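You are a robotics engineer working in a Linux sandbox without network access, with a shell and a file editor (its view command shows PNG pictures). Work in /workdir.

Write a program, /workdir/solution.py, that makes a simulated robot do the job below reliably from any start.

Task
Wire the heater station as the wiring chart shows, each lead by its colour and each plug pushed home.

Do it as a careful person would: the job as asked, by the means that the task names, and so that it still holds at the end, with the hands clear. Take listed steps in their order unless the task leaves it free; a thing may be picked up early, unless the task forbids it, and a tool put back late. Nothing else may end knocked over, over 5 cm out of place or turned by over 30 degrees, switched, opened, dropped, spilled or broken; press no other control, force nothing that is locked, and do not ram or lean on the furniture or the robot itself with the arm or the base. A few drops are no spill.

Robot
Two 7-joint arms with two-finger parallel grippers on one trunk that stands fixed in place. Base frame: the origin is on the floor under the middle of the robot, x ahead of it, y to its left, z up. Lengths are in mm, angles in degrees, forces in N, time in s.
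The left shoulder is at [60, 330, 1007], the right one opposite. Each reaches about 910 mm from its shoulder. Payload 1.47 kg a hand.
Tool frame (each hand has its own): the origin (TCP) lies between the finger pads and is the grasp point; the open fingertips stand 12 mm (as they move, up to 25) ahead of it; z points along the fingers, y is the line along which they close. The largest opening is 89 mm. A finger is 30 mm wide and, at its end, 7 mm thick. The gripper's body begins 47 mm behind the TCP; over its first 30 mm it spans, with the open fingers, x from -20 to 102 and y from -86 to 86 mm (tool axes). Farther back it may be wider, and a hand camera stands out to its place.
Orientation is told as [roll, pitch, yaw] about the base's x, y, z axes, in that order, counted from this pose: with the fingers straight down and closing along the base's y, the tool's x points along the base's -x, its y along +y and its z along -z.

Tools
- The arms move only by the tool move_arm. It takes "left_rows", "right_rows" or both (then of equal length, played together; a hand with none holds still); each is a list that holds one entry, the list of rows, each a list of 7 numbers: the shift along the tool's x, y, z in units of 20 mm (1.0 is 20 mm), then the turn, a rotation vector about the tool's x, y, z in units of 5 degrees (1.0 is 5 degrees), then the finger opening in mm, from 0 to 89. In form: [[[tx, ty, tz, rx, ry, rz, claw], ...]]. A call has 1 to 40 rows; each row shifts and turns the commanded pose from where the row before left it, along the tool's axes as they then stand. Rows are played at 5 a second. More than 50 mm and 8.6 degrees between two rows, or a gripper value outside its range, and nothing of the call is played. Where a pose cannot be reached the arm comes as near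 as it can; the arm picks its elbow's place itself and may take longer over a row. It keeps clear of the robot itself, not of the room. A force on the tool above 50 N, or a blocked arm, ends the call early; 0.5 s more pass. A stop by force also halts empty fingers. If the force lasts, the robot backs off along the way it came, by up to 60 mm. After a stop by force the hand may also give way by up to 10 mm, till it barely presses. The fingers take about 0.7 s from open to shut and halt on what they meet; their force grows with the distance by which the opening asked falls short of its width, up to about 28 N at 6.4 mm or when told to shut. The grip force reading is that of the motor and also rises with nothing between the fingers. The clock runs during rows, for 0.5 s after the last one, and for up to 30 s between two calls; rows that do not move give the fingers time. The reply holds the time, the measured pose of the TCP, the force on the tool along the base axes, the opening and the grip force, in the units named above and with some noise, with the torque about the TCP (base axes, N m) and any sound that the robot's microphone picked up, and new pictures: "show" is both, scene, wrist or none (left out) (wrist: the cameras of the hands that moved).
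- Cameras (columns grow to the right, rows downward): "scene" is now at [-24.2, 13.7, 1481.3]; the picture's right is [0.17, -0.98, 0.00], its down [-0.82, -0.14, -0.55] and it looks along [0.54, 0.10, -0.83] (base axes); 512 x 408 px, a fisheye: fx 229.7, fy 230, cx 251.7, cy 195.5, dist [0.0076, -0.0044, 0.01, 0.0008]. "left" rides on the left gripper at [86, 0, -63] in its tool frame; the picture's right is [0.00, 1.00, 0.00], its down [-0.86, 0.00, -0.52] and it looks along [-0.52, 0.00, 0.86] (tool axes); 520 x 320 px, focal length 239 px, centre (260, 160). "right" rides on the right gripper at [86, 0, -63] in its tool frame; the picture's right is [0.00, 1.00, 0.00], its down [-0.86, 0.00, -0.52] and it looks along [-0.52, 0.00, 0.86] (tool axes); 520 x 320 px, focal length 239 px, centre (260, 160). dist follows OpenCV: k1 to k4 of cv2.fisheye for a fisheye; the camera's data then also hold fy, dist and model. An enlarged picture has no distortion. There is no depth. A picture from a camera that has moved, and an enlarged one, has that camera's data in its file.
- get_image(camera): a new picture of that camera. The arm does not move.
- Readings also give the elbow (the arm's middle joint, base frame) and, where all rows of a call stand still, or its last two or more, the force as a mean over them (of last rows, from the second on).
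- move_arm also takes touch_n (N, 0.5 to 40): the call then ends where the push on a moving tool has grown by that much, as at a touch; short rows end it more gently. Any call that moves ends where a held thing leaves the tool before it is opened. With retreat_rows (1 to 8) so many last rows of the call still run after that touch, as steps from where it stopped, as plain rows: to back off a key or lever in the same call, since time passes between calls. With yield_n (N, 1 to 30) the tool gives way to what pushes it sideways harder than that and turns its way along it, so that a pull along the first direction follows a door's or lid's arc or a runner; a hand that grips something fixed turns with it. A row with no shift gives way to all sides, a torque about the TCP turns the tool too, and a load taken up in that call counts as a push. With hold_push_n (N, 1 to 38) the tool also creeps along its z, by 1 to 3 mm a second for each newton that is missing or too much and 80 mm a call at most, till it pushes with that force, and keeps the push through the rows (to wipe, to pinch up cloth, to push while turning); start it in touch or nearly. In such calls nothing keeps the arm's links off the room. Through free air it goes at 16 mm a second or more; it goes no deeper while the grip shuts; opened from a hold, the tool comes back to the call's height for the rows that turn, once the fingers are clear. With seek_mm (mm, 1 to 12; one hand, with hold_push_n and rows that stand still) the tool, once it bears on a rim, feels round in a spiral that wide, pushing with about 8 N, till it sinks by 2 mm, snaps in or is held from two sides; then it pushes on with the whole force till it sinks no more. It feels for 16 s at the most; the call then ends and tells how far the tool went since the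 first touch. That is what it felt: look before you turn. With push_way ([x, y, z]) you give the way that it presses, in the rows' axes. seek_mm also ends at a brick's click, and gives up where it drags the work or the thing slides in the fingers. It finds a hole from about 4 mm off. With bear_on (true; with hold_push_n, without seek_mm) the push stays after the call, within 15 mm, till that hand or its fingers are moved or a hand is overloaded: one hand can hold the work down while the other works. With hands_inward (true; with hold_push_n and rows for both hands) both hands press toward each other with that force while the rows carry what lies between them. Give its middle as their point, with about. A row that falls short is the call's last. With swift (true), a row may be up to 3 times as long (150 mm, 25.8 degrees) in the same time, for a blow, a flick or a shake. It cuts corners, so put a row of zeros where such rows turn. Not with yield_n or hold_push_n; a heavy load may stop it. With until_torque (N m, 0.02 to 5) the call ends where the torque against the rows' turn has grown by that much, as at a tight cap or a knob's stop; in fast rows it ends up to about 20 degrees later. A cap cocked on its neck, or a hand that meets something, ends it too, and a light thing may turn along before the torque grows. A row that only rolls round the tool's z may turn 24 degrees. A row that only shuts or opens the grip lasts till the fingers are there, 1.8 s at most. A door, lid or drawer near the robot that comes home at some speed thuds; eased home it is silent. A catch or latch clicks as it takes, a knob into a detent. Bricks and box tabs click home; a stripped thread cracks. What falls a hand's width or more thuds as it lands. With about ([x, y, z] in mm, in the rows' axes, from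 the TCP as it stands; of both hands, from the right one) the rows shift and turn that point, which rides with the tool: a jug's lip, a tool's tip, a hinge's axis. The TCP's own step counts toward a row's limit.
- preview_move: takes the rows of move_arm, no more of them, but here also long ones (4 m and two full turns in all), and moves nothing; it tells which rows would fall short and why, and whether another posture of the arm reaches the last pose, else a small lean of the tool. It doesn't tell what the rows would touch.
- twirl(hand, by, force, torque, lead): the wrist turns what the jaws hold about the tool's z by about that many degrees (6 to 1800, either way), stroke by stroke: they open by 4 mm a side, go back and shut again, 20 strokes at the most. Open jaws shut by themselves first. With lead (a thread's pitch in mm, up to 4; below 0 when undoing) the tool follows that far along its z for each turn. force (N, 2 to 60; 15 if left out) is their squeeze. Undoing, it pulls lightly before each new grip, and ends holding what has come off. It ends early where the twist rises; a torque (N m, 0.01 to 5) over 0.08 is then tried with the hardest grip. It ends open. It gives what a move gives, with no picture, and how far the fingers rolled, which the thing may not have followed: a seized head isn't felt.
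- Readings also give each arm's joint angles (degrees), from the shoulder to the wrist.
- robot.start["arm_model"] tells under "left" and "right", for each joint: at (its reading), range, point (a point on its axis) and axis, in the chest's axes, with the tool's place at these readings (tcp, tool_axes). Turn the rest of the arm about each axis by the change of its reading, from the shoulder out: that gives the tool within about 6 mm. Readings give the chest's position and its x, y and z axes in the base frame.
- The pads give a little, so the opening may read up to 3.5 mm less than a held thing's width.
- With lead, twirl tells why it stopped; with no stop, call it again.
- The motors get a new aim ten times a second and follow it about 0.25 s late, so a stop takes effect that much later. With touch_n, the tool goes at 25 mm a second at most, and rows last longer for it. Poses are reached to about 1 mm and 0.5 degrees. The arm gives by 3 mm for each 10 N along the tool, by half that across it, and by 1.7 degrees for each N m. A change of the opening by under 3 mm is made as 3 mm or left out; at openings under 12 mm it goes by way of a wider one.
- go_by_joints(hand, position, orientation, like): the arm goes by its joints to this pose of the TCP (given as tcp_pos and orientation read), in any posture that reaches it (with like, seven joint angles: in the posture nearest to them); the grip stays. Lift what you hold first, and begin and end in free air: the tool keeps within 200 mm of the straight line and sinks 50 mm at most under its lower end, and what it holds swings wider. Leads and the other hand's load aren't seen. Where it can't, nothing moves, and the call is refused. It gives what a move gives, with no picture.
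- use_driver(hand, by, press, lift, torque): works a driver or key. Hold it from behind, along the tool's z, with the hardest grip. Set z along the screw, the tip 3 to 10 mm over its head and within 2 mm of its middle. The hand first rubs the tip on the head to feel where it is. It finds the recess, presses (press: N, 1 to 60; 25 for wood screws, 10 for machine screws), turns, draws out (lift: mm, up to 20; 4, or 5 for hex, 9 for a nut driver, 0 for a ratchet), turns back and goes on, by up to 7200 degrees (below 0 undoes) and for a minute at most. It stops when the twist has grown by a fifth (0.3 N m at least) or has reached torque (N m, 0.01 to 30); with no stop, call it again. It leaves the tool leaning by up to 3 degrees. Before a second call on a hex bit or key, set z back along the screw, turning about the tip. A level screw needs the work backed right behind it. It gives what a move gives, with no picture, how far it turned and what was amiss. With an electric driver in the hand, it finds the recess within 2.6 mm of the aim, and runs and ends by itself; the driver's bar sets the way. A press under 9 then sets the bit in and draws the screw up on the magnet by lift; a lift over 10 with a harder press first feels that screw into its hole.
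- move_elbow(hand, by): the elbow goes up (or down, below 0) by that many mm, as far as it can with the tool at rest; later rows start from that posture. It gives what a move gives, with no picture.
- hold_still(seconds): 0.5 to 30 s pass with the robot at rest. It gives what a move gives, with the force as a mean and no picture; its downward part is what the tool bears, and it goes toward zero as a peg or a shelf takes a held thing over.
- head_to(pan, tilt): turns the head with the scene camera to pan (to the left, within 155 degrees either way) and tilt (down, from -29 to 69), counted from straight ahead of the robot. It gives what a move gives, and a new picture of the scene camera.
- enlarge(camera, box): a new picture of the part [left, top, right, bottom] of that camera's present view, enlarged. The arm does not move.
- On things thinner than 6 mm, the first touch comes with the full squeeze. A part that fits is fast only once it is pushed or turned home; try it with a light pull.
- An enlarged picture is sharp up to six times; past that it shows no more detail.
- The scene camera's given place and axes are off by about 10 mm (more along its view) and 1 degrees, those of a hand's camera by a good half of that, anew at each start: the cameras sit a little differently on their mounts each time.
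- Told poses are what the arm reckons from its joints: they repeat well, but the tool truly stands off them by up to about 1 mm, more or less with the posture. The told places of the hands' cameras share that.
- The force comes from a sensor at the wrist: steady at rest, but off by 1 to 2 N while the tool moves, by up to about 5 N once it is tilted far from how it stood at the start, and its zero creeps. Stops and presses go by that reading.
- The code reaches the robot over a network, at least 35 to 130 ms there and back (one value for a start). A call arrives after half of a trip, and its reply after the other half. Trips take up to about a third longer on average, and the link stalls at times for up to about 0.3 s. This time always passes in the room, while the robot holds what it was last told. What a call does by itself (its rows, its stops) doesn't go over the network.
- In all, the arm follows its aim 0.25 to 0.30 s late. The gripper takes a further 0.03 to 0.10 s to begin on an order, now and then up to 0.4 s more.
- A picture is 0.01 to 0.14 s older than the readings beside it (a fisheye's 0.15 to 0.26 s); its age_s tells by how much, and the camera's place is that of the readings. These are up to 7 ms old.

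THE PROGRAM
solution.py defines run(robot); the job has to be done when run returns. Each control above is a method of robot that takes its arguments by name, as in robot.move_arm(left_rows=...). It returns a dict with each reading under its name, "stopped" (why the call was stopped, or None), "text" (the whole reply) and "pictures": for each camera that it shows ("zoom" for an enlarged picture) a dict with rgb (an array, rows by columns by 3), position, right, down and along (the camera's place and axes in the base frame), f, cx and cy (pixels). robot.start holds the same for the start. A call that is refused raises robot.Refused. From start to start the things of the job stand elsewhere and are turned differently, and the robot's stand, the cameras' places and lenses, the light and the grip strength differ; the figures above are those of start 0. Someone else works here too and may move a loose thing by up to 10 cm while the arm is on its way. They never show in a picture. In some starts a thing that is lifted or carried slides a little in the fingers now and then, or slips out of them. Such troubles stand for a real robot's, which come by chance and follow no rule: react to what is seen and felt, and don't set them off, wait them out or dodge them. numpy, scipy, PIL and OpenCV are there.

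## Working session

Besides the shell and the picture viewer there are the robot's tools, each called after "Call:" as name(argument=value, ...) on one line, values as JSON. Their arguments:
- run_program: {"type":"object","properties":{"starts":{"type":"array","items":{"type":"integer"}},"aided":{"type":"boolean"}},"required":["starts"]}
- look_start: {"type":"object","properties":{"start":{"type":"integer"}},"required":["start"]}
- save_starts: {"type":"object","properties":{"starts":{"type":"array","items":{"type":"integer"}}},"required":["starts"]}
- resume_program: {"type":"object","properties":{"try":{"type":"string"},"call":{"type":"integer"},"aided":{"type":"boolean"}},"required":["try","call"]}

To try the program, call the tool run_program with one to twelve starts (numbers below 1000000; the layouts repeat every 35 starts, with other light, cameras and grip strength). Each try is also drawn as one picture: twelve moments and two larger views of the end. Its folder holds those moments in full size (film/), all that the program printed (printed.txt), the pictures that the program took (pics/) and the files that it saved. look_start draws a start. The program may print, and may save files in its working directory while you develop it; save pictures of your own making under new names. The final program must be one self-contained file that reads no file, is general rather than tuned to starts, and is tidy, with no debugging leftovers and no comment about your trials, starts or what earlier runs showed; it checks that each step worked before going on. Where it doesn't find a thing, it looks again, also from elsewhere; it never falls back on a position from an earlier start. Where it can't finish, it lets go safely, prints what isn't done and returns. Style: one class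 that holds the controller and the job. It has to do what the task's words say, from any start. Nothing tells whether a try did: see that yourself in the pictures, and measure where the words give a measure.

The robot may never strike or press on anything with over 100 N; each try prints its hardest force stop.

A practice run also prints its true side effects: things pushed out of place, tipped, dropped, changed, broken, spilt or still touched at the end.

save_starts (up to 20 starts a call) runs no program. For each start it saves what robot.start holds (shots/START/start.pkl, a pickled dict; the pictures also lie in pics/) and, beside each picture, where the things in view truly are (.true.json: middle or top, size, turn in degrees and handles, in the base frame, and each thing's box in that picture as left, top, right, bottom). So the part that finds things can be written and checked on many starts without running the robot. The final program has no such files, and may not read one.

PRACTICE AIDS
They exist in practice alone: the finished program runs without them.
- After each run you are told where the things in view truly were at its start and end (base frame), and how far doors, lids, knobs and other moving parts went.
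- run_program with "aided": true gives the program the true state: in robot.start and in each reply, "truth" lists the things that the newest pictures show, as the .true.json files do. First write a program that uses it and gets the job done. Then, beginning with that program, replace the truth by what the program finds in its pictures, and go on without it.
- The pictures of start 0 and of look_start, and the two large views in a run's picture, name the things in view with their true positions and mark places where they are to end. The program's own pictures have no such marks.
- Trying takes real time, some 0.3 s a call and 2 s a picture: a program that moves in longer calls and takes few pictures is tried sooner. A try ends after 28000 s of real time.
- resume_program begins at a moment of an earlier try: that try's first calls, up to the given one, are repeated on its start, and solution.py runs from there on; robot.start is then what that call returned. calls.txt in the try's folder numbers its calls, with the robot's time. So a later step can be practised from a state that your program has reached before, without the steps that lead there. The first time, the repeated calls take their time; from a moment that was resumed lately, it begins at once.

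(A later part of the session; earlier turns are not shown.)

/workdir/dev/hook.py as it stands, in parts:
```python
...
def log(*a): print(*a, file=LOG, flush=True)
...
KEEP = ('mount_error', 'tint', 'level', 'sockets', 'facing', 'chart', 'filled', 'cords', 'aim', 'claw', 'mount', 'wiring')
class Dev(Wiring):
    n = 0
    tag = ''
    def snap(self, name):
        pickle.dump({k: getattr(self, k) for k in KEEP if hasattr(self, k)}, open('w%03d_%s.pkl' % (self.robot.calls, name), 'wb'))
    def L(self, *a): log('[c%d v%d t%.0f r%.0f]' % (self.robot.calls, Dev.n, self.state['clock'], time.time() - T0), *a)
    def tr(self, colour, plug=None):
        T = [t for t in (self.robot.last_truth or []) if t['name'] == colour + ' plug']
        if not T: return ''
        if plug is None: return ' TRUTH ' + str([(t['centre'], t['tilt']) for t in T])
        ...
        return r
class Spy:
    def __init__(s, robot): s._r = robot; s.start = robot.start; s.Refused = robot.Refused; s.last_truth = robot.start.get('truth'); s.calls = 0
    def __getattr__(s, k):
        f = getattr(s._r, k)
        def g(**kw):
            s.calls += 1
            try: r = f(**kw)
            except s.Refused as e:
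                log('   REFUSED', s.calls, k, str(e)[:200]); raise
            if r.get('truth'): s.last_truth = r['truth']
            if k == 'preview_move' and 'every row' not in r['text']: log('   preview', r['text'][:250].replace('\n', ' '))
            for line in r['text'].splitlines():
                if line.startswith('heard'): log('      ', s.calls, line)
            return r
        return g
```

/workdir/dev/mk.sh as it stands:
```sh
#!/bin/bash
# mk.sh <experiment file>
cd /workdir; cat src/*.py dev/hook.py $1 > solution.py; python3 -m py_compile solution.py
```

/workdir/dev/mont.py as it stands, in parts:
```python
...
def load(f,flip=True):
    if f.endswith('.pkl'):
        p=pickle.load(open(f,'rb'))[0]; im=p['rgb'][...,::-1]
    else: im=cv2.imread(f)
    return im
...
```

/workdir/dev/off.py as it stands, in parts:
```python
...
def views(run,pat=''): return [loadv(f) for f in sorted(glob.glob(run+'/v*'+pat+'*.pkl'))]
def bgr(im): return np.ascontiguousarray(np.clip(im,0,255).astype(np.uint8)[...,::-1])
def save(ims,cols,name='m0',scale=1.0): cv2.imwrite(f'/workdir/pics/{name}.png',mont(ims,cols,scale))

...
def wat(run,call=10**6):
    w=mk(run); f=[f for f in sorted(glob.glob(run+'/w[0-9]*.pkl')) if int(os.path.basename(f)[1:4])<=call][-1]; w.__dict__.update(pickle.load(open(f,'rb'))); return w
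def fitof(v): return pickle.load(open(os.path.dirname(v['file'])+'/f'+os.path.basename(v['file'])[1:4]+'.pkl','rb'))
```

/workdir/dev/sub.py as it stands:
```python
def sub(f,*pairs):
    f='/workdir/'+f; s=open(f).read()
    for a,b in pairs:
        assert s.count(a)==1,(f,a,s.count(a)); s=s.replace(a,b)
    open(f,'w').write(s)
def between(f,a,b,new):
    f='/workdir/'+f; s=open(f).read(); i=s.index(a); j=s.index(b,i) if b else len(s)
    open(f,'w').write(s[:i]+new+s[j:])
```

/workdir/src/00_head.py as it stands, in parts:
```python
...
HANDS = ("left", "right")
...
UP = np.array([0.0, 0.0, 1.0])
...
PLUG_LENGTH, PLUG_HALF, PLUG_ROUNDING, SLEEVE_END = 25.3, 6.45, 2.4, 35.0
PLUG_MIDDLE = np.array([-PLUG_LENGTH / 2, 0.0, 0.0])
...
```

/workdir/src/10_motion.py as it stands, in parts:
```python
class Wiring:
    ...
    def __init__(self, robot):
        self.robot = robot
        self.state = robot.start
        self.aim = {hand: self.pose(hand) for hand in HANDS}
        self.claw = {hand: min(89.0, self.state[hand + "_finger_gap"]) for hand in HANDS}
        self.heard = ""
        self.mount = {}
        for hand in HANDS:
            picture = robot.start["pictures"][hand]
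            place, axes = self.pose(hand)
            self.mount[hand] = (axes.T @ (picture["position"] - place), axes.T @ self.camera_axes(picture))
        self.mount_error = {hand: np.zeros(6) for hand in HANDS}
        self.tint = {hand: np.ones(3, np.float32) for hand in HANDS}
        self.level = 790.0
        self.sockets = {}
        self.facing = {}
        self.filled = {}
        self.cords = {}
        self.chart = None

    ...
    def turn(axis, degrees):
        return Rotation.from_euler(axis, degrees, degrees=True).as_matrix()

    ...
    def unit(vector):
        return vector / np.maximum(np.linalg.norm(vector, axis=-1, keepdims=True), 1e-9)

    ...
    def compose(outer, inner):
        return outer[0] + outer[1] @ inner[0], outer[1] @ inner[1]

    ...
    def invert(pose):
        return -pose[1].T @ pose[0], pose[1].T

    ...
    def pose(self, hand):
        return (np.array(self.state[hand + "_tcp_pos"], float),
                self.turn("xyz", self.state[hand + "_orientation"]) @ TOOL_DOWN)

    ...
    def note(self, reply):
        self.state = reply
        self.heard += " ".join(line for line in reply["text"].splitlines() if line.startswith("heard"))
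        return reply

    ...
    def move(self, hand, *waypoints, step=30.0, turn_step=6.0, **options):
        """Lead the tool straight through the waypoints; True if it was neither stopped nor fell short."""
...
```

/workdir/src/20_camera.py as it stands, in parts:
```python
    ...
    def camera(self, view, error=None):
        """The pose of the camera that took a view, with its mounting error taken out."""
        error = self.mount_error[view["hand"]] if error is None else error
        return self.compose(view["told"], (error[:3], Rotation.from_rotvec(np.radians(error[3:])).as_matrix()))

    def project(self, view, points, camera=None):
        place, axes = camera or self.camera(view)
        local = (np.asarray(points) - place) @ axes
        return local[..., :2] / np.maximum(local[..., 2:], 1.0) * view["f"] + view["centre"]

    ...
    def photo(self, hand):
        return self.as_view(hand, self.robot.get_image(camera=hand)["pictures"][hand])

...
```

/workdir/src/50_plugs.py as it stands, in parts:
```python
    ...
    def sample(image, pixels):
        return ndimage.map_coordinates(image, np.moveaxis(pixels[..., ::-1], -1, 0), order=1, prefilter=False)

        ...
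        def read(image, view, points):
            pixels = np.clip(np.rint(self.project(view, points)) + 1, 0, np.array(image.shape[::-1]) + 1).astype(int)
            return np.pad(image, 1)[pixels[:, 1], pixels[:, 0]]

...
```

View /workdir/start0/pics/000_scene.png

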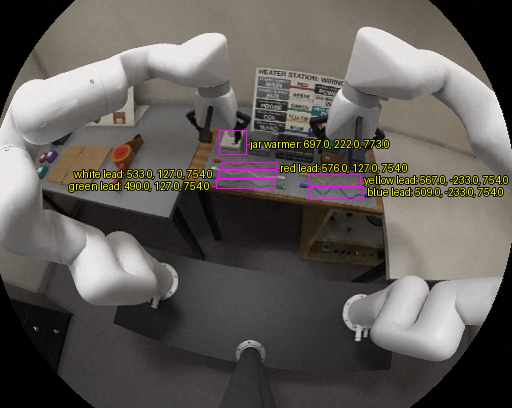

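```bash
cd /workdir && ls runs | tail -20 && cut -c1-260 runs/012_start0/log.txt && echo ------- && cut -c1-260 runs/012_start9/log.txt
```

```text
002_start1
004_start0
005_start0
006_start0
007_start0
008_start0
009_start0
010_start1
010_start15
010_start2
010_start4
010_start5
010_start7
010_start8
010_start9
011_start15
011_start30
011_start9
012_start0
012_start9
[c22 v12 t57 r74] survey True 790.6 {'left': array([ 1.3, -1.8, -2.4, -0.5, -0.3,  0.1]), 'right': array([ 5.2, -5.7,  6.5, -0.3,  0.2,  0.2])} {'left': array([101., 100.,  99.], dtype=float32), 'right': array([101., 100.,  99.], dtype=float32)}
[c22 v12 t57 r74] === plug_in red [('power supply', 1), ('controller', 0)] None [558.7  39.9 765.6]
[c31 v16 t74 r96] found ['0.87', '0.88'] ['c[576.7 261.8 756.1] yaw 89 pitch 0.5 roll -4 ERR [-0.3 -1.1 -0.9] tilt 89/90', 'c[576.8  -8.8 757.3] yaw -88 pitch 1.2 roll 19 ERR [-0.1  0.2  0.3] tilt 89/90'] {'r': 1405, 'w': 1328, 'g': 1272, 'y': 818, 'b': 619}
[c38 v19 t89 r116] closer c[576.8  -9.2 756.7] yaw -90 pitch -0.5 roll -1 ERR [-0.2 -0.2 -0.3] tilt 89/90 0.84
[c42 v19 t102 r131] take {'cost': 1.14, 'hand': 'left', 'lean': 18.0, 'roll': 1.15, 'socket': ('power supply', 1), 'heading': 20.0} c[576.8  -9.2 756.7] yaw -90 pitch -0.5 roll -1
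[c43 v20 t102 r132]   pre-grasp 0.90 c[576.3  -9.4 756.5] yaw -90 pitch 0.1 roll -0  ERR [-0.7 -0.5 -0.5] tilt 90/90
[c46 v20 t108 r139]   taken p[-16.1  -0.   30.5] lean 17.9 skew 0.0 roll 0 gap 13.2
[c48 v21 t110 r145]   held 0.76 p[-15.8  -0.5  30.4] lean 21.4 skew 1.8 roll -3 gap 13.2  ERR [-0.6 -0.9 -1.1] tilt 86/90
[c55 v24 t124 r185]   socket True [0.6 0.7 0. ]
[c56 v25 t124 r186]   held 0.83 p[-16.7  -0.2  29.6] lean 19.9 skew 0.2 roll -1 gap 13.2  ERR [ 0.   0.2 -0.7] tilt 2/1
       58 heard: snap
[c58 v25 t134 r209]   PUSH True h -0.1 heard: snap F [-4.0, 2.1, 11.5]  TRUTH [([598.0, 243.0, 764.0], 58), ([670.0, 77.0, 803.0], 2)]
[c61 v25 t145 r220] === plug_in red [('controller', 0)] ('power supply', 1) [614.1 194.7 765.6]
[c70 v29 t165 r244] found ['0.87'] ['c[598.4 242.2 763.7] yaw 146 pitch 31.9 roll -17 ERR [-0.3 -0.3 -0.8] tilt 58/58'] {'r': 1788, 'w': 1741, 'g': 1541, 'y': 818, 'b': 619}
[c76 v32 t181 r265] closer c[598.3 242.3 763.6] yaw 146 pitch 33.9 roll -13 ERR [-0.5 -0.2 -1. ] tilt 56/58 0.89
[c80 v32 t191 r275] take {'cost': 0.35, 'hand': 'left', 'lean': 18.0, 'roll': 5.65, 'socket': ('controller', 0), 'heading': 20.0} c[598.3 242.3 763.6] yaw 146 pitch 33.9 roll -13
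[c81 v33 t191 r276]   pre-grasp 0.91 c[598.3 242.8 763.5] yaw 146 pitch 34.1 roll -10  ERR [-0.5  0.3 -1.1] tilt 56/58
[c84 v33 t197 r284]   taken p[-18.4   0.   23.8] lean 17.9 skew 0.0 roll 0 gap 13.2
[c86 v34 t200 r294]   held 0.77 p[-18.2   1.1  23.8] lean 19.5 skew 1.4 roll -4 gap 13.2  ERR [-0.4 -0.3 -0.6] tilt 54/58
[c93 v37 t218 r352]   socket True [0.5 0.3 0. ]
[c94 v38 t218 r353]   held 0.77 p[-18.2   0.   22.8] lean 18.5 skew 0.3 roll -1 gap 12.8  ERR [-0.3 -0.3 -0.2] tilt 1/2
       96 heard: snap
[c96 v38 t228 r379]   PUSH True h 0.8 heard: snap F [-2.5, 2.4, 10.2]  TRUTH [([670.0, 4.0, 803.0], 2), ([669.0, 77.0, 803.0], 1)]
[c98 v38 t232 r385]     move stop heldred {'step': 10, 'touch_n': 6} left 59.1 F [-0.7, 0.3, 1.3] stopped in row 2 (left hand): the force on the tool changed by as much as was asked; the c
[c99 v38 t238 r392] === plug_in white [('power supply', 0), ('jar warmer', 0)] None [573.1  77.7 765.6]
[c108 v41 t259 r421] found ['0.60', '0.57'] ['c[535.2  -9.  758.6] yaw -86 pitch -5.4 roll 32 ERR [ 1.3 -0.   1.7] tilt 85/90', 'c[534.1 262.3 759.9] yaw -96 pitch -21.5 roll 43 ERR [-0.  -2.7  3.3] tilt 68/90'] {'r': 269, 'w': 925, 'g': 974, 'y': 605, 'b': 55
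[c115 v44 t272 r441] closer c[533.5  -9.1 757.2] yaw -90 pitch 0.8 roll -2 ERR [-0.5 -0.2  0.2] tilt 89/90 0.71
[c119 v44 t285 r458] take {'cost': 2.98, 'hand': 'left', 'lean': 18.0, 'roll': 2.21, 'socket': ('power supply', 0), 'heading': 20.0} c[533.5  -9.1 757.2] yaw -90 pitch 0.8 roll -2
[c120 v45 t285 r459]   pre-grasp 0.87 c[533.1  -9.3 757.2] yaw -90 pitch 1.1 roll -0  ERR [-0.9 -0.4  0.2] tilt 89/90
[c123 v45 t291 r470]   taken p[-16.2   0.   29.5] lean 18.0 skew -0.0 roll 0 gap 13.2
[c125 v46 t293 r482]   held 0.25 p[-16.5   0.2  29.1] lean 17.5 skew -1.1 roll 7 gap 13.2  ERR [ 0.7 -0.3  0.5] tilt 89/90
[c132 v49 t308 r539]   socket True [0.7 0.7 0. ]
[c133 v50 t308 r540]   held 0.34 p[-17.1   0.1  28.5] lean 15.1 skew 0.0 roll 1 gap 13.2  ERR [-0.5 -0.4 -1.3] tilt 3/2
[c135 v50 t317 r567]     move stop heldwhite {'step': 1.0, 'touch_n': 17} left 12.4 F [-1.2, 0.8, 0.0] stopped in row 19 (left hand): the force on the tool changed by as much as was asked; the 
[c135 v50 t317 r567]   PUSH False h 4.0  F [-1.2, 0.8, 0.0]  TRUTH [([554.0, 263.0, 762.0], 63), ([668.0, 117.0, 807.0], 2)]
[c139 v50 t340 r612] === plug_in white [('power supply', 0), ('jar warmer', 0)] None [573.1  77.7 765.6]
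[c148 v54 t354 r628] found ['0.70', '0.68'] ['c[546.2 251.9 761. ] yaw 75 pitch 30.6 roll -1 ERR [-0.5 -0.2  3.4] tilt 59/90', 'c[534.5 -12.7 758.2] yaw -99 pitch 4.5 roll 9 ERR [ 0.3 -0.8 -0.9] tilt 86/84'] {'r': 564, 'w': 1746, 'g': 1239, 'y': 777, 'b': 784}
[c154 v57 t376 r648] closer c[546.8 252.2 756.5] yaw 76 pitch -0.2 roll 0 ERR [ 0.   0.2 -0.5] tilt 90/90 0.69
[c158 v57 t388 r659] take {'cost': 0.36, 'hand': 'left', 'lean': 18.0, 'roll': -0.42, 'socket': ('jar warmer', 0), 'heading': -30.0} c[546.8 252.2 756.5] yaw 76 pitch -0.2 roll 0
[c159 v58 t388 r660]   pre-grasp 0.91 c[546.8 252.1 756.4] yaw 76 pitch 0.5 roll -0  ERR [ 0.   0.1 -0.7] tilt 89/90
[c162 v58 t394 r666]   taken p[-16.8   0.   29.8] lean 17.9 skew 0.0 roll 0 gap 13.2
[c164 v59 t396 r675]   held 0.12 p[-17.7   0.1  28.9] lean 20.2 skew -0.0 roll 2 gap 13.2  ERR [-0.1  0.1  0.1] tilt 87/90
[c171 v62 t410 r724]   socket True [0.9 0.1 0. ]
[c172 v63 t410 r725]   held 0.22 p[-16.8  -0.1  29.9] lean 17.8 skew 0.1 roll -2 gap 12.8  ERR [ 1.3 -0.7  0.3] tilt 0/1
       174 heard: snap
[c174 v63 t420 r755]     move stop heldwhite {'step': 1.0, 'touch_n': 17} left 9.1 F [2.6, 2.1, 0.7] stopped in row 23 (left hand): the force on the tool changed by as much as was asked; the 
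[c174 v63 t420 r755]   PUSH True h 1.3 heard: snap F [2.6, 2.1, 0.7]  TRUTH [([668.0, 207.0, 803.0], 0), ([582.0, 58.0, 766.0], 55)]
[c177 v63 t431 r766] === plug_in white [('power supply', 0)] ('jar warmer', 0) [602.9  94.3 765.6]
[c186 v67 t445 r784] found ['0.87'] ['c[582.   57.5 766.2] yaw 163 pitch 38.3 roll 44 ERR [ 0.2 -0.3 -0.5] tilt 52/55'] {'r': 693, 'w': 1117, 'g': 1484, 'y': 876, 'b': 1184}
[c192 v70 t456 r796] closer c[582.   57.3 765.5] yaw 162 pitch 36.8 roll -43 ERR [ 0.2 -0.4 -1.1] tilt 53/55 0.82
[c195 v70 t461 r802] take {'cost': 0.38, 'hand': 'left', 'lean': 18.0, 'roll': -84.71, 'socket': ('power supply', 0), 'heading': 10.0} c[582.   57.3 765.5] yaw 162 pitch 36.8 roll -43
[c196 v71 t461 r803]   pre-grasp 0.87 c[581.8  58.2 765.8] yaw 161 pitch 37.4 roll -44  ERR [-0.   0.4 -0.9] tilt 53/55
[c199 v71 t467 r811]   taken p[-16.7   0.   29.6] lean 18.0 skew -0.0 roll 0 gap 13.2
[c201 v72 t469 r819]   held 0.02 p[-16.1  -0.1  30.4] lean 17.3 skew 0.1 roll 2 gap 13.2  ERR [ 0.4  1.3 -0.6] tilt 53/55
[c208 v75 t482 r862]   socket True [-2.3  0.1  0. ]
[c209 v76 t482 r863]   held 0.33 p[-17.1  -0.   29. ] lean 13.8 skew 0.0 roll 1 gap 13.2  ERR [ 0.3  0.  -1.7] tilt 4/3
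[c211 v76 t490 r890]     move stop heldwhite {'step': 1.0, 'touch_n': 17} left 11.4 F [-2.1, 1.1, 0.8] stopped in row 20 (left hand): the force on the tool changed by as much as was asked; the 
[c211 v76 t490 r890]   PUSH False h 4.1  F [-2.1, 1.1, 0.8]  TRUTH [([669.0, 207.0, 803.0], 0), ([666.0, 117.0, 808.0], 2)]
[c215 v76 t510 r936] === plug_in white [('power supply', 0)] ('jar warmer', 0) [602.9  94.3 765.6]
[c224 v80 t524 r956] found ['0.86'] ['c[582.8  59.2 765.8] yaw 174 pitch 38.9 roll -26 ERR [-0.  -0.8  0.2] tilt 51/52'] {'r': 730, 'w': 1100, 'g': 1741, 'y': 952, 'b': 1577}
[c230 v83 t534 r969] closer c[582.4  59.1 765.5] yaw 174 pitch 37.8 roll -27 ERR [-0.4 -0.8 -0.1] tilt 52/52 0.84
[c233 v83 t539 r974] take {'cost': 1.19, 'hand': 'left', 'lean': 18.0, 'roll': -10.73, 'socket': ('power supply', 0), 'heading': 10.0} c[582.4  59.1 765.5] yaw 174 pitch 37.8 roll -27
[c234 v84 t539 r975]   pre-grasp 0.72 c[582.5  59.8 765.7] yaw 172 pitch 36.8 roll -36  ERR [-0.4 -0.1  0.1] tilt 53/52
[c234 v84 t539 r975]   taken None gap 30.4
-------
[c22 v12 t60 r76] survey True 791.4 {'left': array([ 0.4,  0.2,  9. ,  0.2,  0.7, -0. ]), 'right': array([-3.6,  0.2,  5.3, -0.2,  0.1, -0.4])} {'left': array([ 98.,  97., 104.], dtype=float32), 'right': array([109.,  95.,  97.], dtype=float32)}
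[c22 v12 t60 r76] === plug_in red [('power supply', 1), ('controller', 0)] None [561.  212.4 766.4]
[c31 v16 t82 r103] found ['0.85', '0.86'] ['c[574.  432.5 756.3] yaw 90 pitch 1.2 roll -4 ERR [-1.  -0.4 -0.8] tilt 89/90', 'c[580.4 161.8 757.7] yaw -87 pitch 1.7 roll 9 ERR [-1.5  0.7  0.7] tilt 88/90'] {'r': 1317, 'w': 1534, 'g': 1158, 'y': 660, 'b': 490}
[c37 v19 t99 r125] closer c[580.7 160.8 757.1] yaw -88 pitch -0.3 roll 0 ERR [-1.3 -0.2  0.1] tilt 90/90 0.82
[c40 v19 t104 r133] take {'cost': 0.97, 'hand': 'left', 'lean': 18.0, 'roll': -0.46, 'socket': ('power supply', 1), 'heading': 20.0} c[580.7 160.8 757.1] yaw -88 pitch -0.3 roll 0
[c41 v20 t104 r133]   pre-grasp 0.91 c[580.8 161.3 756.7] yaw -89 pitch 0.1 roll -0  ERR [-1.2  0.3 -0.3] tilt 90/90
[c44 v20 t110 r140]   taken p[-15.8  -0.   30.4] lean 18.3 skew -0.0 roll 0 gap 13.2
[c46 v21 t112 r146]   held 0.78 p[-15.4  -0.5  30.4] lean 20.2 skew 0.5 roll -3 gap 13.2  ERR [-0.6  0.5 -0.9] tilt 88/90
[c53 v24 t127 r186]   socket True [ 1.  -0.3  0. ]
[c54 v25 t127 r187]   held 0.84 p[-16.6   0.6  29.3] lean 18.6 skew -0.3 roll 1 gap 12.7  ERR [-0.4 -1.  -0.4] tilt 1/1
       56 heard: snap
[c56 v25 t136 r210]   PUSH True h -0.5 heard: snap F [-2.8, 1.3, 11.6]  TRUTH [([596.0, 415.0, 764.0], 58), ([672.0, 250.0, 803.0], 1)]
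[c59 v25 t148 r221] === plug_in red [('controller', 0)] ('power supply', 1) [613.5 365.  766.4]
[c68 v29 t168 r244] found ['0.88', '0.78'] ['c[595.5 414.  764.4] yaw 147 pitch 31.6 roll -24 ERR [-1.3 -0.5 -0.2] tilt 58/58'] {'r': 1644, 'w': 1959, 'g': 1469, 'y': 660, 'b': 490}
[c74 v32 t184 r264] closer c[595.9 414.1 763.8] yaw 148 pitch 33.4 roll -12 ERR [-0.8 -0.4 -0.7] tilt 57/58 0.89
[c78 v32 t195 r275] take {'cost': 0.36, 'hand': 'left', 'lean': 18.0, 'roll': 4.75, 'socket': ('controller', 0), 'heading': 20.0} c[595.9 414.1 763.8] yaw 148 pitch 33.4 roll -12
[c79 v33 t195 r276]   pre-grasp 0.92 c[595.7 413.5 763.7] yaw 148 pitch 33.2 roll -11  ERR [-1.  -1.1 -0.8] tilt 57/58
[c82 v33 t201 r285]   taken p[-18.4   0.   23.5] lean 18.0 skew 0.0 roll 0 gap 13.2
[c84 v34 t203 r295]   held 0.75 p[-18.    1.   23.2] lean 19.2 skew -0.3 roll 0 gap 13.2  ERR [-0.4 -0.6  0. ] tilt 56/58
[c91 v37 t222 r354]   socket True [ 1.  -0.4  0. ]
[c92 v38 t222 r355]   held 0.80 p[-18.3   0.4  21.4] lean 16.4 skew -0.3 roll -3 gap 12.7  ERR [-1.3 -0.9  0.3] tilt 2/5
[c94 v38 t230 r377]     move stop heldred {'step': 1.0, 'touch_n': 17} left 12.5 F [0.9, 0.4, 1.9] stopped in row 20 (left hand): the force on the tool changed by as much as was asked; the 
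[c94 v38 t230 r377]   PUSH False h 4.9  F [0.9, 0.4, 1.9]  TRUTH [([674.0, 177.0, 807.0], 3), ([672.0, 249.0, 803.0], 0)]
[c95 v38 t232 r381]     move stop heldred {'step': 15, 'turn_step': 4, 'touch_n': 7} left 250.5 F [-3.6, 1.5, 6.7] stopped in row 1 (left hand): the force on the tool changed by as much as was asked; the c
[c98 v38 t243 r411] === plug_in red [('controller', 0)] ('power supply', 1) [613.5 365.  766.4]
[c107 v42 t262 r453] found ['0.76'] ['c[537.4 198.3 771.4] yaw -134 pitch 64.3 roll -9 ERR [-0.9 -1.1 -0.6] tilt 26/24'] {'r': 895, 'w': 2026, 'g': 1785, 'y': 660, 'b': 490}
[c113 v45 t276 r477] closer c[537.5 198.7 770.9] yaw -139 pitch 66.3 roll -30 ERR [-0.8 -0.5 -1. ] tilt 24/24 0.86
[c117 v45 t287 r492] take {'cost': 0.48, 'hand': 'left', 'lean': 24.0, 'roll': -0.23, 'socket': ('controller', 0), 'heading': 10.0} c[537.5 198.7 770.9] yaw -139 pitch 66.3 roll -30
[c118 v46 t287 r493]   pre-grasp 0.90 c[538.  199.  770.9] yaw -140 pitch 66.6 roll -29  ERR [-0.3 -0.3 -1.1] tilt 23/24
[c121 v46 t293 r501]   taken p[-17.8   0.   26.7] lean 23.8 skew -0.0 roll 0 gap 12.7
[c123 v47 t295 r508]   held 0.81 p[-17.6   0.1  26.5] lean 23.9 skew -0.5 roll 8 gap 12.7  ERR [-0.6 -0.1 -1.5] tilt 24/24
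[c130 v50 t307 r554]   socket True [-2.9 -0.3  0. ]
[c131 v51 t307 r555]   held 0.81 p[-17.9   0.4  25.4] lean 23.5 skew -0.4 roll -1 gap 12.7  ERR [-0.8 -0.4 -0.3] tilt 1/1
       133 heard: snap
[c133 v51 t316 r580]     move stop heldred {'step': 1.0, 'touch_n': 17} left 6.6 F [2.0, 0.0, -3.2] stopped in row 22 (left hand): the force on the tool changed by as much as was asked; the 
[c133 v51 t316 r580]   PUSH True h -0.6 heard: snap F [2.0, 0.0, -3.2]  TRUTH [([671.0, 176.0, 803.0], 1), ([672.0, 249.0, 803.0], 0)]
[c136 v51 t328 r591] === plug_in white [('power supply', 0), ('jar warmer', 0)] None [572.5 233.4 766.4]
[c145 v55 t347 r616] found ['0.77', '0.74'] ['c[530.3 431.5 761.6] yaw 92 pitch 27.3 roll 3 ERR [-1.7 -0.5  4.1] tilt 63/90', 'c[537.3 160.4 758.3] yaw -88 pitch -1.1 roll -5 ERR [-1.7  0.3  1.3] tilt 89/90'] {'r': 396, 'w': 1469, 'g': 1165, 'y': 631, 'b': 530
[c151 v58 t364 r631] closer c[531.1 431.9 757.3] yaw 92 pitch 0.5 roll -0 ERR [-1.  -0.   0.3] tilt 89/90 0.71
[c154 v58 t370 r638] take {'cost': 0.41, 'hand': 'left', 'lean': 18.0, 'roll': 0.45, 'socket': ('jar warmer', 0), 'heading': -20.0} c[531.1 431.9 757.3] yaw 92 pitch 0.5 roll -0
[c155 v59 t370 r638]   pre-grasp 0.91 c[530.6 431.7 757.1] yaw 91 pitch 1.2 roll -0  ERR [-1.4 -0.2  0.1] tilt 89/90
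[c158 v59 t376 r644]   taken p[-16.4  -0.   28.8] lean 17.9 skew -0.0 roll 0 gap 13.2
[c160 v60 t378 r651]   held 0.16 p[-16.5   0.1  28.5] lean 17.9 skew 0.2 roll 2 gap 13.2  ERR [ 0.4 -0.5  1.3] tilt 89/90
[c167 v63 t392 r696]   socket True [0.7 0.4 0. ]
[c168 v64 t392 r697]   held 0.35 p[-16.4   0.4  28.1] lean 14.8 skew -0.3 roll -6 gap 13.2  ERR [-0.9 -0.2  0.5] tilt 3/2
[c170 v64 t401 r723]     move stop heldwhite {'step': 1.0, 'touch_n': 17} left 12.0 F [-0.6, 1.7, 2.1] stopped in row 19 (left hand): the force on the tool changed by as much as was asked; the 
[c170 v64 t401 r723]   PUSH False h 5.0  F [-0.6, 1.7, 2.1]  TRUTH [([668.0, 380.0, 807.0], 2), ([580.0, 214.0, 763.0], 62)]
[c174 v64 t422 r765] === plug_in white [('power supply', 0), ('jar warmer', 0)] None [572.5 233.4 766.4]
[c183 v68 t439 r785] found ['0.76', '0.68'] ['c[530.1 433.5 759. ] yaw 101 pitch 9.3 roll -3 ERR [-2.1 -0.5 -0.2] tilt 81/84', 'c[561.2 176.3 759. ] yaw -62 pitch -2.5 roll 25 ERR [-1.3  0.4  2.1] tilt 88/90'] {'r': 387, 'w': 1542, 'g': 1164, 'y': 651, 'b': 61
[c189 v71 t456 r806] closer c[530.5 434.  758.6] yaw 102 pitch 6.7 roll -0 ERR [-1.7  0.  -0.5] tilt 83/84 0.73
[c192 v71 t463 r814] take {'cost': 1.0, 'hand': 'left', 'lean': 18.0, 'roll': 0.09, 'socket': ('jar warmer', 0), 'heading': -20.0} c[530.5 434.  758.6] yaw 102 pitch 6.7 roll -0
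[c193 v72 t463 r814]   pre-grasp 0.91 c[530.4 433.8 758.6] yaw 101 pitch 7.0 roll -0  ERR [-1.8 -0.2 -0.5] tilt 83/84
[c196 v72 t469 r821]   taken p[-17.4  -0.   26.4] lean 18.2 skew -0.0 roll 0 gap 13.2
[c198 v73 t471 r829]   held 0.24 p[-17.1   0.5  26.7] lean 15.7 skew 0.9 roll 16 gap 12.7  ERR [ 0.6 -0.5 -1. ] tilt 85/83
[c205 v76 t485 r873]   socket True [-1.1 -0.7  0. ]
[c206 v77 t485 r874]   held 0.26 p[-17.7   0.4  25.1] lean 15.9 skew -0.4 roll -2 gap 12.7  ERR [-1.2  0.1  0.6] tilt 2/1
       208 heard: snap
[c208 v77 t494 r906]     move stop heldwhite {'step': 1.0, 'touch_n': 17} left 8.8 F [1.8, 0.5, 1.4] stopped in row 23 (left hand): the force on the tool changed by as much as was asked; the 
[c208 v77 t494 r906]   PUSH True h 0.7 heard: snap F [1.8, 0.5, 1.4]  TRUTH [([667.0, 379.0, 803.0], 1), ([592.0, 210.0, 762.0], 63)]
[c211 v77 t505 r916] === plug_in white [('power supply', 0)] ('jar warmer', 0) [611.1 259.8 766.4]
[c220 v81 t523 r937] found ['0.82'] ['c[591.2 210.  764.1] yaw -152 pitch 25.2 roll -13 ERR [-1.6 -0.4  1.7] tilt 65/63'] {'r': 547, 'w': 1045, 'g': 1436, 'y': 673, 'b': 905}
[c226 v84 t538 r952] closer c[591.4 209.7 763.5] yaw -152 pitch 26.7 roll -6 ERR [-1.4 -0.8  1.1] tilt 63/63 0.81
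[c230 v84 t548 r965] take {'cost': 2.38, 'hand': 'left', 'lean': 18.0, 'roll': 36.29, 'socket': ('power supply', 0), 'heading': 0.0} c[591.4 209.7 763.5] yaw -152 pitch 26.7 roll -6
[c231 v85 t548 r965]   pre-grasp 0.88 c[591.8 209.7 763.3] yaw -151 pitch 27.5 roll 2  ERR [-1.  -0.7  0.8] tilt 63/63
[c231 v85 t548 r965]   taken None gap 29.7
[c234 v85 t557 r972] === plug_in white [('power supply', 0)] ('jar warmer', 0) [611.1 259.8 766.4]
[c243 v89 t574 r993] found ['0.83'] ['c[591.1 209.9 763.8] yaw -152 pitch 25.0 roll -14 ERR [-1.7 -0.5  1.4] tilt 65/63'] {'r': 528, 'w': 1064, 'g': 1678, 'y': 709, 'b': 1199}
[c249 v92 t590 r1013] closer c[591.5 209.9 763.3] yaw -152 pitch 26.6 roll -6 ERR [-1.3 -0.6  0.8] tilt 63/63 0.82
[c253 v92 t600 r1026] take {'cost': 2.37, 'hand': 'left', 'lean': 18.0, 'roll': 36.4, 'socket': ('power supply', 0), 'heading': 0.0} c[591.5 209.9 763.3] yaw -152 pitch 26.6 roll -6
[c254 v93 t600 r1027]   pre-grasp 0.92 c[592.  209.7 763. ] yaw -151 pitch 27.3 roll 1  ERR [-0.8 -0.7  0.5] tilt 63/63
[c254 v93 t600 r1027]   taken None gap 29.7
```

```bash
cd /workdir && ls runs/012_start0 | head -150 | tr '\n' ' '; cat dev/mont.py; ls pics | head -50 | tr '\n' ' '
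```

```text
calls.txt f019.pkl f020.pkl f024.pkl f032.pkl f033.pkl f037.pkl f044.pkl f045.pkl f049.pkl f057.pkl f058.pkl f062.pkl f070.pkl f071.pkl f075.pkl f083.pkl film film.png log.txt pics printed.txt solution.py start.pkl v000_survey.pkl v001_survey.pkl v002_survey.pkl v003_survey.pkl v004_survey.pkl v005_survey.pkl v006_survey.pkl v007_survey.pkl v008_survey.pkl v009_survey.pkl v010_survey.pkl v011_survey.pkl v012_widered.pkl v013_widered.pkl v014_widered.pkl v015_widered.pkl v016_zoomred.pkl v017_zoomred.pkl v018_zoomred.pkl v019_prered.pkl v020_heldred.pkl v021_sockred.pkl v022_sockred.pkl v023_sockred.pkl v024_heldred.pkl v025_widered.pkl v026_widered.pkl v027_widered.pkl v028_widered.pkl v029_zoomred.pkl v030_zoomred.pkl v031_zoomred.pkl v032_prered.pkl v033_heldred.pkl v034_sockred.pkl v035_sockred.pkl v036_sockred.pkl v037_heldred.pkl v038_widewhite.pkl v039_widewhite.pkl v040_widewhite.pkl v041_zoomwhite.pkl v042_zoomwhite.pkl v043_zoomwhite.pkl v044_prewhite.pkl v045_heldwhite.pkl v046_sockwhite.pkl v047_sockwhite.pkl v048_sockwhite.pkl v049_heldwhite.pkl v050_widewhite.pkl v051_widewhite.pkl v052_widewhite.pkl v053_widewhite.pkl v054_zoomwhite.pkl v055_zoomwhite.pkl v056_zoomwhite.pkl v057_prewhite.pkl v058_heldwhite.pkl v059_sockwhite.pkl v060_sockwhite.pkl v061_sockwhite.pkl v062_heldwhite.pkl v063_widewhite.pkl v064_widewhite.pkl v065_widewhite.pkl v066_widewhite.pkl v067_zoomwhite.pkl v068_zoomwhite.pkl v069_zoomwhite.pkl v070_prewhite.pkl v071_heldwhite.pkl v072_sockwhite.pkl v073_sockwhite.pkl v074_sockwhite.pkl v075_heldwhite.pkl v076_widewhite.pkl v077_widewhite.pkl v078_widewhite.pkl v079_widewhite.pkl v080_zoomwhite.pkl v081_zoomwhite.pkl v082_zoomwhite.pkl v083_prewhite.pkl w022_red.pkl w031_found.pkl w061_red.pkl w070_found.pkl w099_white.pkl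 w108_found.pkl w139_white.pkl w148_found.pkl w177_white.pkl w186_found.pkl w215_white.pkl w224_found.pkl w237_end.pkl import sys,pickle,numpy as np,cv2,os
def load(f,flip=True):
    if f.endswith('.pkl'):
        p=pickle.load(open(f,'rb'))[0]; im=p['rgb'][...,::-1]
    else: im=cv2.imread(f)
    return im
def mont(ims,cols,scale=1.0):
    ims=[cv2.resize(np.ascontiguousarray(i),None,fx=scale,fy=scale,interpolation=cv2.INTER_CUBIC) if scale!=1 else i for i in ims]
    H=max(i.shape[0] for i in ims);W=max(i.shape[1] for i in ims)
    rows=(len(ims)+cols-1)//cols
    out=np.zeros((H*rows,W*cols,3),np.uint8)
    for k,i in enumerate(ims):
        out[k//cols*H:k//cols*H+i.shape[0],k%cols*W:k%cols*W+i.shape[1]]=i
    return out
if __name__=='__main__':
    out,cols,scale,flip=sys.argv[1],int(sys.argv[2]),float(sys.argv[3]),int(sys.argv[4])
    ims=[load(f) for f in sys.argv[5:]]
    if flip: ims=[i[::-1,::-1] for i in ims]
    cv2.imwrite(out,mont(ims,cols,scale))
m0.png m1.png 
```

```bash
cd /workdir && cat > /tmp/a.py <<'E'
exec(open('/workdir/dev/off.py').read())
ims=[]
for run in ('runs/012_start0','runs/012_start9'):
    for v in views(run,'held')[1::2][:3]:
        ims.append(bgr(v['rgb']))
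save(ims,3)
E
python3 /tmp/a.py
```

```text
(no output)
```

View /workdir/pics/m0.png

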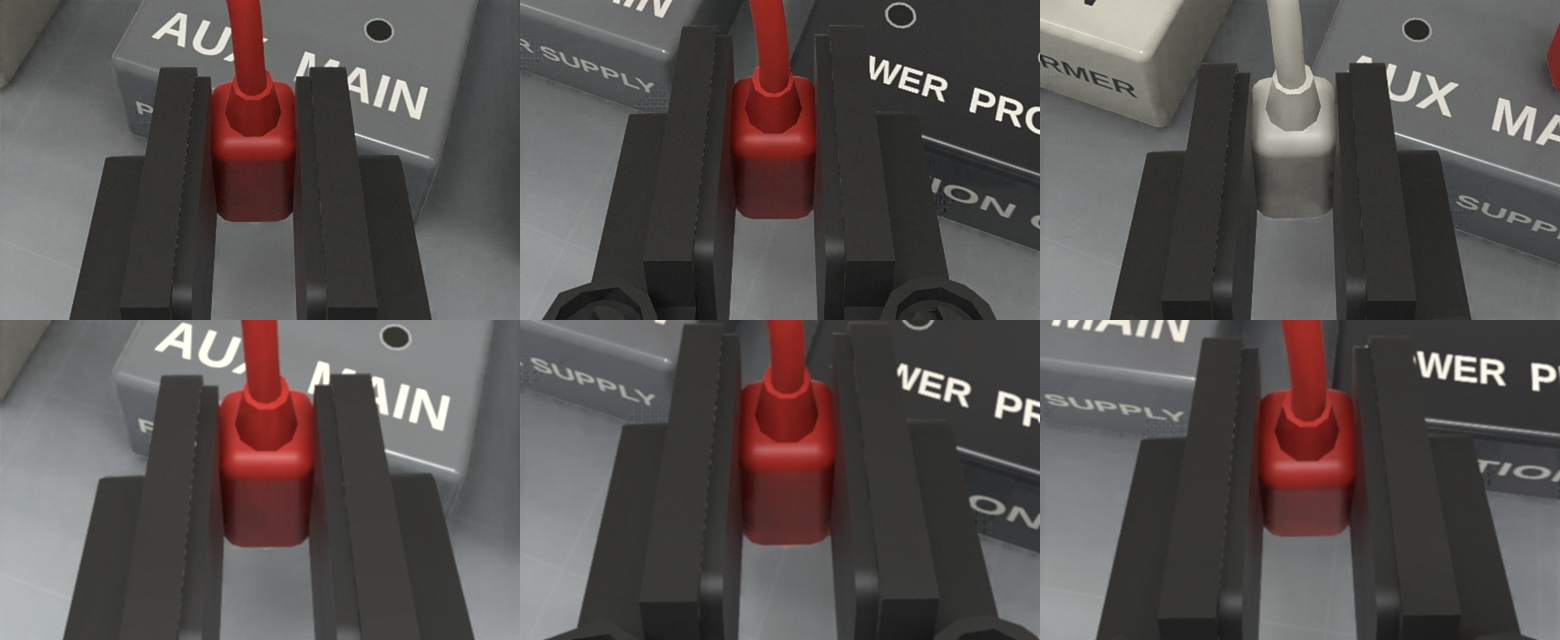

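```bash
cd /workdir && sed -n 88,97p runs/012_start9/calls.txt | cut -c1-220; cat > dev/e8.py <<'E'

def run(robot):
    w=Dev(Spy(robot)); h='left'
    def say(tag):
        s=w.state; T=[(t['centre'],t['tilt']) for t in (w.robot.last_truth or []) if t['name']=='red plug']
        print(tag,s[h+'_tcp_pos'],s[h+'_orientation'],'F',s[h+'_wrist_force'],'T',s[h+'_torque'],w.heard,(s['stopped'] or '')[:60],T)
    w.claw[h]=0.0
    say('start')
    p,A=w.aim[h]
    for k in range(20):
        w.move(h,(p-UP*(k+1)*1.0-UP*3,A),step=3.0)
        w.note(robot.hold_still(seconds=0.5)); say('d%d'%(k+4))
        if 'snap' in w.heard or w.state[h+'_wrist_force'][2]>32: break
    w.photo(h); say('end')
E
sed -i 's/picture = robot.start\["pictures"\]\[hand\]/picture = robot.start["pictures"][hand]/' src/10_motion.py
cat > /tmp/p.py <<'E'
import sys; sys.path.insert(0,'/workdir/dev')
from sub import *
sub('dev/hook.py',("class Spy:\n    def __init__(s, robot): s._r = robot; s.start = robot.start;","class Spy:\n    def __init__(s, robot, old=None):\n        s._r = robot; s.start = robot.start\n        if old: s.start = {**pickle.load(open(old + '/start.pkl', 'rb')), **{k: v for k, v in robot.start.items() if k not in ('pictures', 'arm_model')}}\n        s.old = old;"),
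("class Dev(Wiring):\n","def resumed(robot, old, snap):\n    first = pickle.load(open(old + '/start.pkl', 'rb')); spy = Spy(robot); now = spy.start; spy.start = first; w = Dev(spy); w.state = now\n    w.__dict__.update(pickle.load(open(old + '/' + snap, 'rb'))); w.aim = {h: w.pose(h) for h in HANDS}\n    pickle.dump(first, open('start.pkl', 'wb')); return w\nclass Dev(Wiring):\n"))
sub('dev/e8.py',("w=Dev(Spy(robot)); h='left'","w=resumed(robot,'/workdir/runs/012_start9','w068_found.pkl'); h='left'"))
E
python3 /tmp/p.py; dev/mk.sh dev/e8.py; ls runs/012_start9/w*
```

```text
88 218.6 s move_arm
89 218.7 s enlarge
90 221.5 s move_arm
91 221.6 s enlarge
92 221.8 s enlarge
93 225.9 s move_arm
94 230.4 s move_arm
95 231.5 s move_arm
96 233.9 s move_arm
97 237.3 s move_arm
runs/012_start9/w022_red.pkl
runs/012_start9/w031_found.pkl
runs/012_start9/w059_red.pkl
runs/012_start9/w068_found.pkl
runs/012_start9/w098_red.pkl
runs/012_start9/w107_found.pkl
runs/012_start9/w136_white.pkl
runs/012_start9/w145_found.pkl
runs/012_start9/w174_white.pkl
runs/012_start9/w183_found.pkl
runs/012_start9/w211_white.pkl
runs/012_start9/w220_found.pkl
runs/012_start9/w234_white.pkl
runs/012_start9/w243_found.pkl
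runs/012_start9/w257_end.pkl
```

Call:
resume_program(try="012_start9", call=94, aided=true)

```text
start 9: the program ran to its end; ended at 242 s after 13 calls; force stops 0; side effects: hs red lead a is still touched; picture: runs/013_start9/film.png
truly, at the start (base frame, mm): red lead middle [577.0, 297.0, 754.0]; red plug middle [575.0, 434.0, 757.0], turned 44.0 degrees; red plug middle [582.0, 160.0, 757.0], turned 136.0 degrees; white lead middle [534.0, 296.0, 754.0]; white plug middle [532.0, 433.0, 757.0], turned 44.0 degrees; white plug middle [539.0, 159.0, 757.0], turned 136.0 degrees; green lead middle [491.0, 295.0, 754.0]; green plug middle [489.0, 434.0, 757.0], turned 61.0 degrees; green plug middle [496.0, 156.0, 757.0], turned 120.0 degrees; yellow lead middle [577.0, -63.0, 754.0]; yellow plug middle [577.0, 74.0, 757.0], turned 25.0 degrees; yellow plug middle [583.0, -200.0, 757.0], turned 151.0 degrees; blue lead middle [519.0, -64.0, 754.0]; blue plug middle [519.0, 72.0, 757.0], turned 25.0 degrees; blue plug middle [525.0, -201.0, 757.0], turned 151.0 degrees; coil stand middle [667.0, -46.0, 796.0], turned -89.0 degrees
truly, at the end (base frame, mm): red lead middle [681.0, 215.0, 879.0]; red plug middle [674.0, 177.0, 804.0], turned -160.0 degrees; red plug middle [672.0, 249.0, 803.0], turned 20.0 degrees; white lead middle [534.0, 296.0, 754.0]; green lead middle [491.0, 295.0, 754.0]; yellow lead middle [577.0, -63.0, 754.0]; blue lead middle [519.0, -64.0, 754.0]; station controller middle [703.0, 120.0, 777.0], turned -89.0 degrees; grey work board middle [728.0, 121.0, 745.0], turned -89.0 degrees; power supply middle [699.0, 270.0, 771.0], turned -89.0 degrees; coil stand middle [667.0, -46.0, 796.0], turned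 -89.0 degrees; wiring chart middle [884.0, 124.0, 884.0], turned -89.0 degrees; jar warmer middle [696.0, 395.0, 773.0], turned -89.0 degrees; heat probe middle [754.0, -44.0, 800.0], turned -89.0 degrees; wand dock middle [709.0, -160.0, 808.0], turned -89.0 degrees
start [658.8, 170.9, 819.5] [1.1, 73.9, -158.4] F [0.9, 0.4, 1.9] T [-0.04, 0.11, 0.04]  stopped in row 20 (left hand): the force on the tool changed [([674.0, 177.0, 807.0], 3), ([672.0, 249.0, 803.0], 0)]
d4 [658.8, 171.1, 819.5] [1.3, 73.9, -158.6] F [-1.8, 0.9, 7.8] T [0.0, 0.12, 0.05]   [([674.0, 177.0, 807.0], 3), ([672.0, 249.0, 803.0], 0)]
d5 [658.8, 171.1, 819.5] [1.4, 74.0, -158.5] F [-2.3, 1.0, 9.2] T [0.02, 0.12, 0.06]   [([674.0, 177.0, 807.0], 3), ([672.0, 249.0, 803.0], 0)]
d6 [658.7, 171.0, 819.5] [1.5, 74.0, -158.3] F [-2.9, 1.2, 10.8] T [0.03, 0.13, 0.06]   [([674.0, 177.0, 807.0], 3), ([672.0, 249.0, 803.0], 0)]
d7 [658.7, 171.0, 819.4] [1.7, 74.2, -158.1] F [-3.9, 1.5, 14.0] T [0.06, 0.12, 0.1]   [([674.0, 177.0, 807.0], 3), ([672.0, 249.0, 803.0], 0)]
d8 [658.6, 171.0, 819.3] [1.8, 74.4, -158.0] F [-4.5, 1.6, 15.5] T [0.07, 0.11, 0.09]   [([674.0, 177.0, 807.0], 3), ([672.0, 249.0, 803.0], 1)]
d9 [658.5, 170.9, 815.9] [1.5, 74.2, -158.3] F [-2.7, 1.2, 11.9] T [0.07, 0.06, 0.08] heard: snap  [([674.0, 177.0, 804.0], 3), ([672.0, 249.0, 803.0], 1)]
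end [658.5, 170.9, 815.9] [1.5, 74.2, -158.3] F [-2.7, 1.2, 11.9] T [0.07, 0.06, 0.08] heard: snap  [([674.0, 177.0, 804.0], 3), ([672.0, 249.0, 803.0], 1)]
```

```bash
cd /workdir && cat > /tmp/held.py <<'E'
def held_marks(self):
    """Edges of an upright plug seen from behind: points, the way across each edge, its kind, its weight."""
    marks = []
    for x, radius, span, sign in ((-SLEEVE_END, RIM, 50, -1), (-PLUG_LENGTH, FOOT, 100, 1)):
        for angle in np.radians(np.linspace(-span, span, 11)):
            way = np.array([0, np.sin(angle), np.cos(angle)])
            marks.append((*([x, 0, 0] + radius * way), *way, sign))
    inner = PLUG_HALF - PLUG_ROUNDING
    way = np.array([0.6, 0, 0.8])
    marks += [(*([-PLUG_ROUNDING, y, inner] + PLUG_ROUNDING * way), *way, 0) for y in np.linspace(-3.5, 3.5, 11)]
    return np.array(marks)
RIM, FOOT = 3.3, 4.25
def fit_held(self, view, held, show=False):
    marks = held_marks(self)
    logs = cv2.GaussianBlur(np.log(view["rgb"] + 20.0), (0, 0), 1.0)
    eye = self.compose(self.invert(view["tool"]), self.camera(view))[0]
    middle = held[0] + held[1] @ PLUG_MIDDLE
    across = self.unit(np.cross([0, 1, 0], middle - eye))
    def scores(trials):
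        axes = self.turn("y", trials[:, 2:3]) @ held[1]
        places = middle + trials[:, :1] * across + trials[:, 1:2] * [0, 1, 0] - axes @ PLUG_MIDDLE
        ends = [places[:, None] + (marks[:, :3] + reach * marks[:, 3:6]) @ axes.transpose(0, 2, 1) for reach in (0.3, -0.3)]
        pix = [self.project(view, view["tool"][0] + end @ view["tool"][1].T) for end in ends]
        rise = np.stack([self.sample(logs[..., c], pix[0]) - self.sample(logs[..., c], pix[1]) for c in range(3)], -1)
        rise = rise.reshape(len(trials), 3, 11, 3)
        lum = np.tanh(rise.mean(3) / 0.25).mean(2)
        edge = np.tanh(np.linalg.norm(rise[:, 2].mean(1), axis=1) / 0.25)
        return np.column_stack([-lum[:, 0], lum[:, 1], edge]), places, axes, pix
    best = np.zeros(3)
    for span, step in (((5, 1.5, 14), (0.25, 0.5, 1.0)), ((0.3, 0.5, 1.2), (0.05, 0.1, 0.2))):
        trials = best + np.stack(np.meshgrid(*[np.arange(-a, a + 1e-6, b) for a, b in zip(span, step)]), -1).reshape(-1, 3)
        s, places, axes, pix = scores(trials)
        i = (s.sum(1) - 0.05 * np.linalg.norm(trials / [2, 1, 5], axis=1)).argmax(); best = trials[i]
    return (places[i], axes[i]), s[i], best, (pix[0][i] + pix[1][i]) / 2
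E
cat > /tmp/a.py <<'E'
exec(open('/workdir/dev/off.py').read()); exec(open('/tmp/held.py').read())
ims=[]
for run in ('runs/012_start0','runs/012_start9'):
    w=wat(run)
    for v in views(run,'held')[1::2]:
        prior,(old,sh),col=fitof(v)
        held=w.compose(w.invert(v['tool']),prior)
        t0=time.time(); h,s,b,pix=fit_held(w,v,held)
        pl=w.compose(v['tool'],h)
        t=min([t for t in v['truth'] if t['name']==col+' plug'],key=lambda t:np.linalg.norm(pl[0]-t['centre']))
        print(col,np.round(s*100),b,'tilt %.1f'%np.degrees(np.arccos(-pl[1][2,0])),'prior tilt %.1f'%np.degrees(np.arccos(-prior[1][2,0])),t['tilt'],pl[0]-11.6*pl[1][:,0]-t['centre'],'%.1fs'%(time.time()-t0))
        im=cv2.resize(bgr(v['rgb']),None,fx=2,fy=2,interpolation=cv2.INTER_CUBIC)
        for q in pix: cv2.circle(im,tuple(np.rint((q*2+0.5)*8).astype(int)),8,(255,255,0),-1,cv2.LINE_AA,3)
        c=(pix.mean(0)*2).astype(int); ims.append(im[max(0,c[1]-170):c[1]+210,c[0]-120:c[0]+120])
save(ims,6)
E
python3 /tmp/a.py
```

```text
red [85. 37. 99.] [-1.4  0.1  0.4] tilt 0.2 prior tilt 0.2 1 [ 0.4  0.1 -1.1] 0.4s
red [88. 36. 98.] [-0.6  0.3 -1.2] tilt 1.3 prior tilt 0.1 2 [ 0.2 -0.4 -0.8] 0.2s
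white [87. 19. 76.] [-0.7  0.2 -0.8] tilt 0.8 prior tilt 0.1 2 [-0.4 -0.5 -1.1] 0.3s
white [86. 29. 83.] [-1.5  0.8  0.2] tilt 0.3 prior tilt 0.2 1 [-0.5 -0.7 -0.3] 0.2s
white [83. 22. 64.] [ 0.3  0.1 -1.6] tilt 1.6 prior tilt 0.0 3 [ 0.4 -0.1 -1.3] 0.2s
red [84. 49. 98.] [-1.3  0.8 -0.8] tilt 0.7 prior tilt 0.1 1 [-0.1 -1.  -0.6] 0.3s
red [86. 36. 99.] [-1.   0.8 -4.2] tilt 4.2 prior tilt 0.2 5 [-0.6 -1.  -0.7] 0.2s
red [90. 58. 96.] [-1.   0.7 -1.6] tilt 1.7 prior tilt 0.2 1 [-0.6 -0.6 -1. ] 0.2s
white [78. 26. 74.] [ 0.1  1.2 -1. ] tilt 1.0 prior tilt 0.1 2 [-1.  -1.   0.4] 0.2s
white [84. 39. 71.] [-0.6  1.5 -0.8] tilt 0.6 prior tilt 0.2 1 [-1.3 -1.   0.3] 0.2s
```

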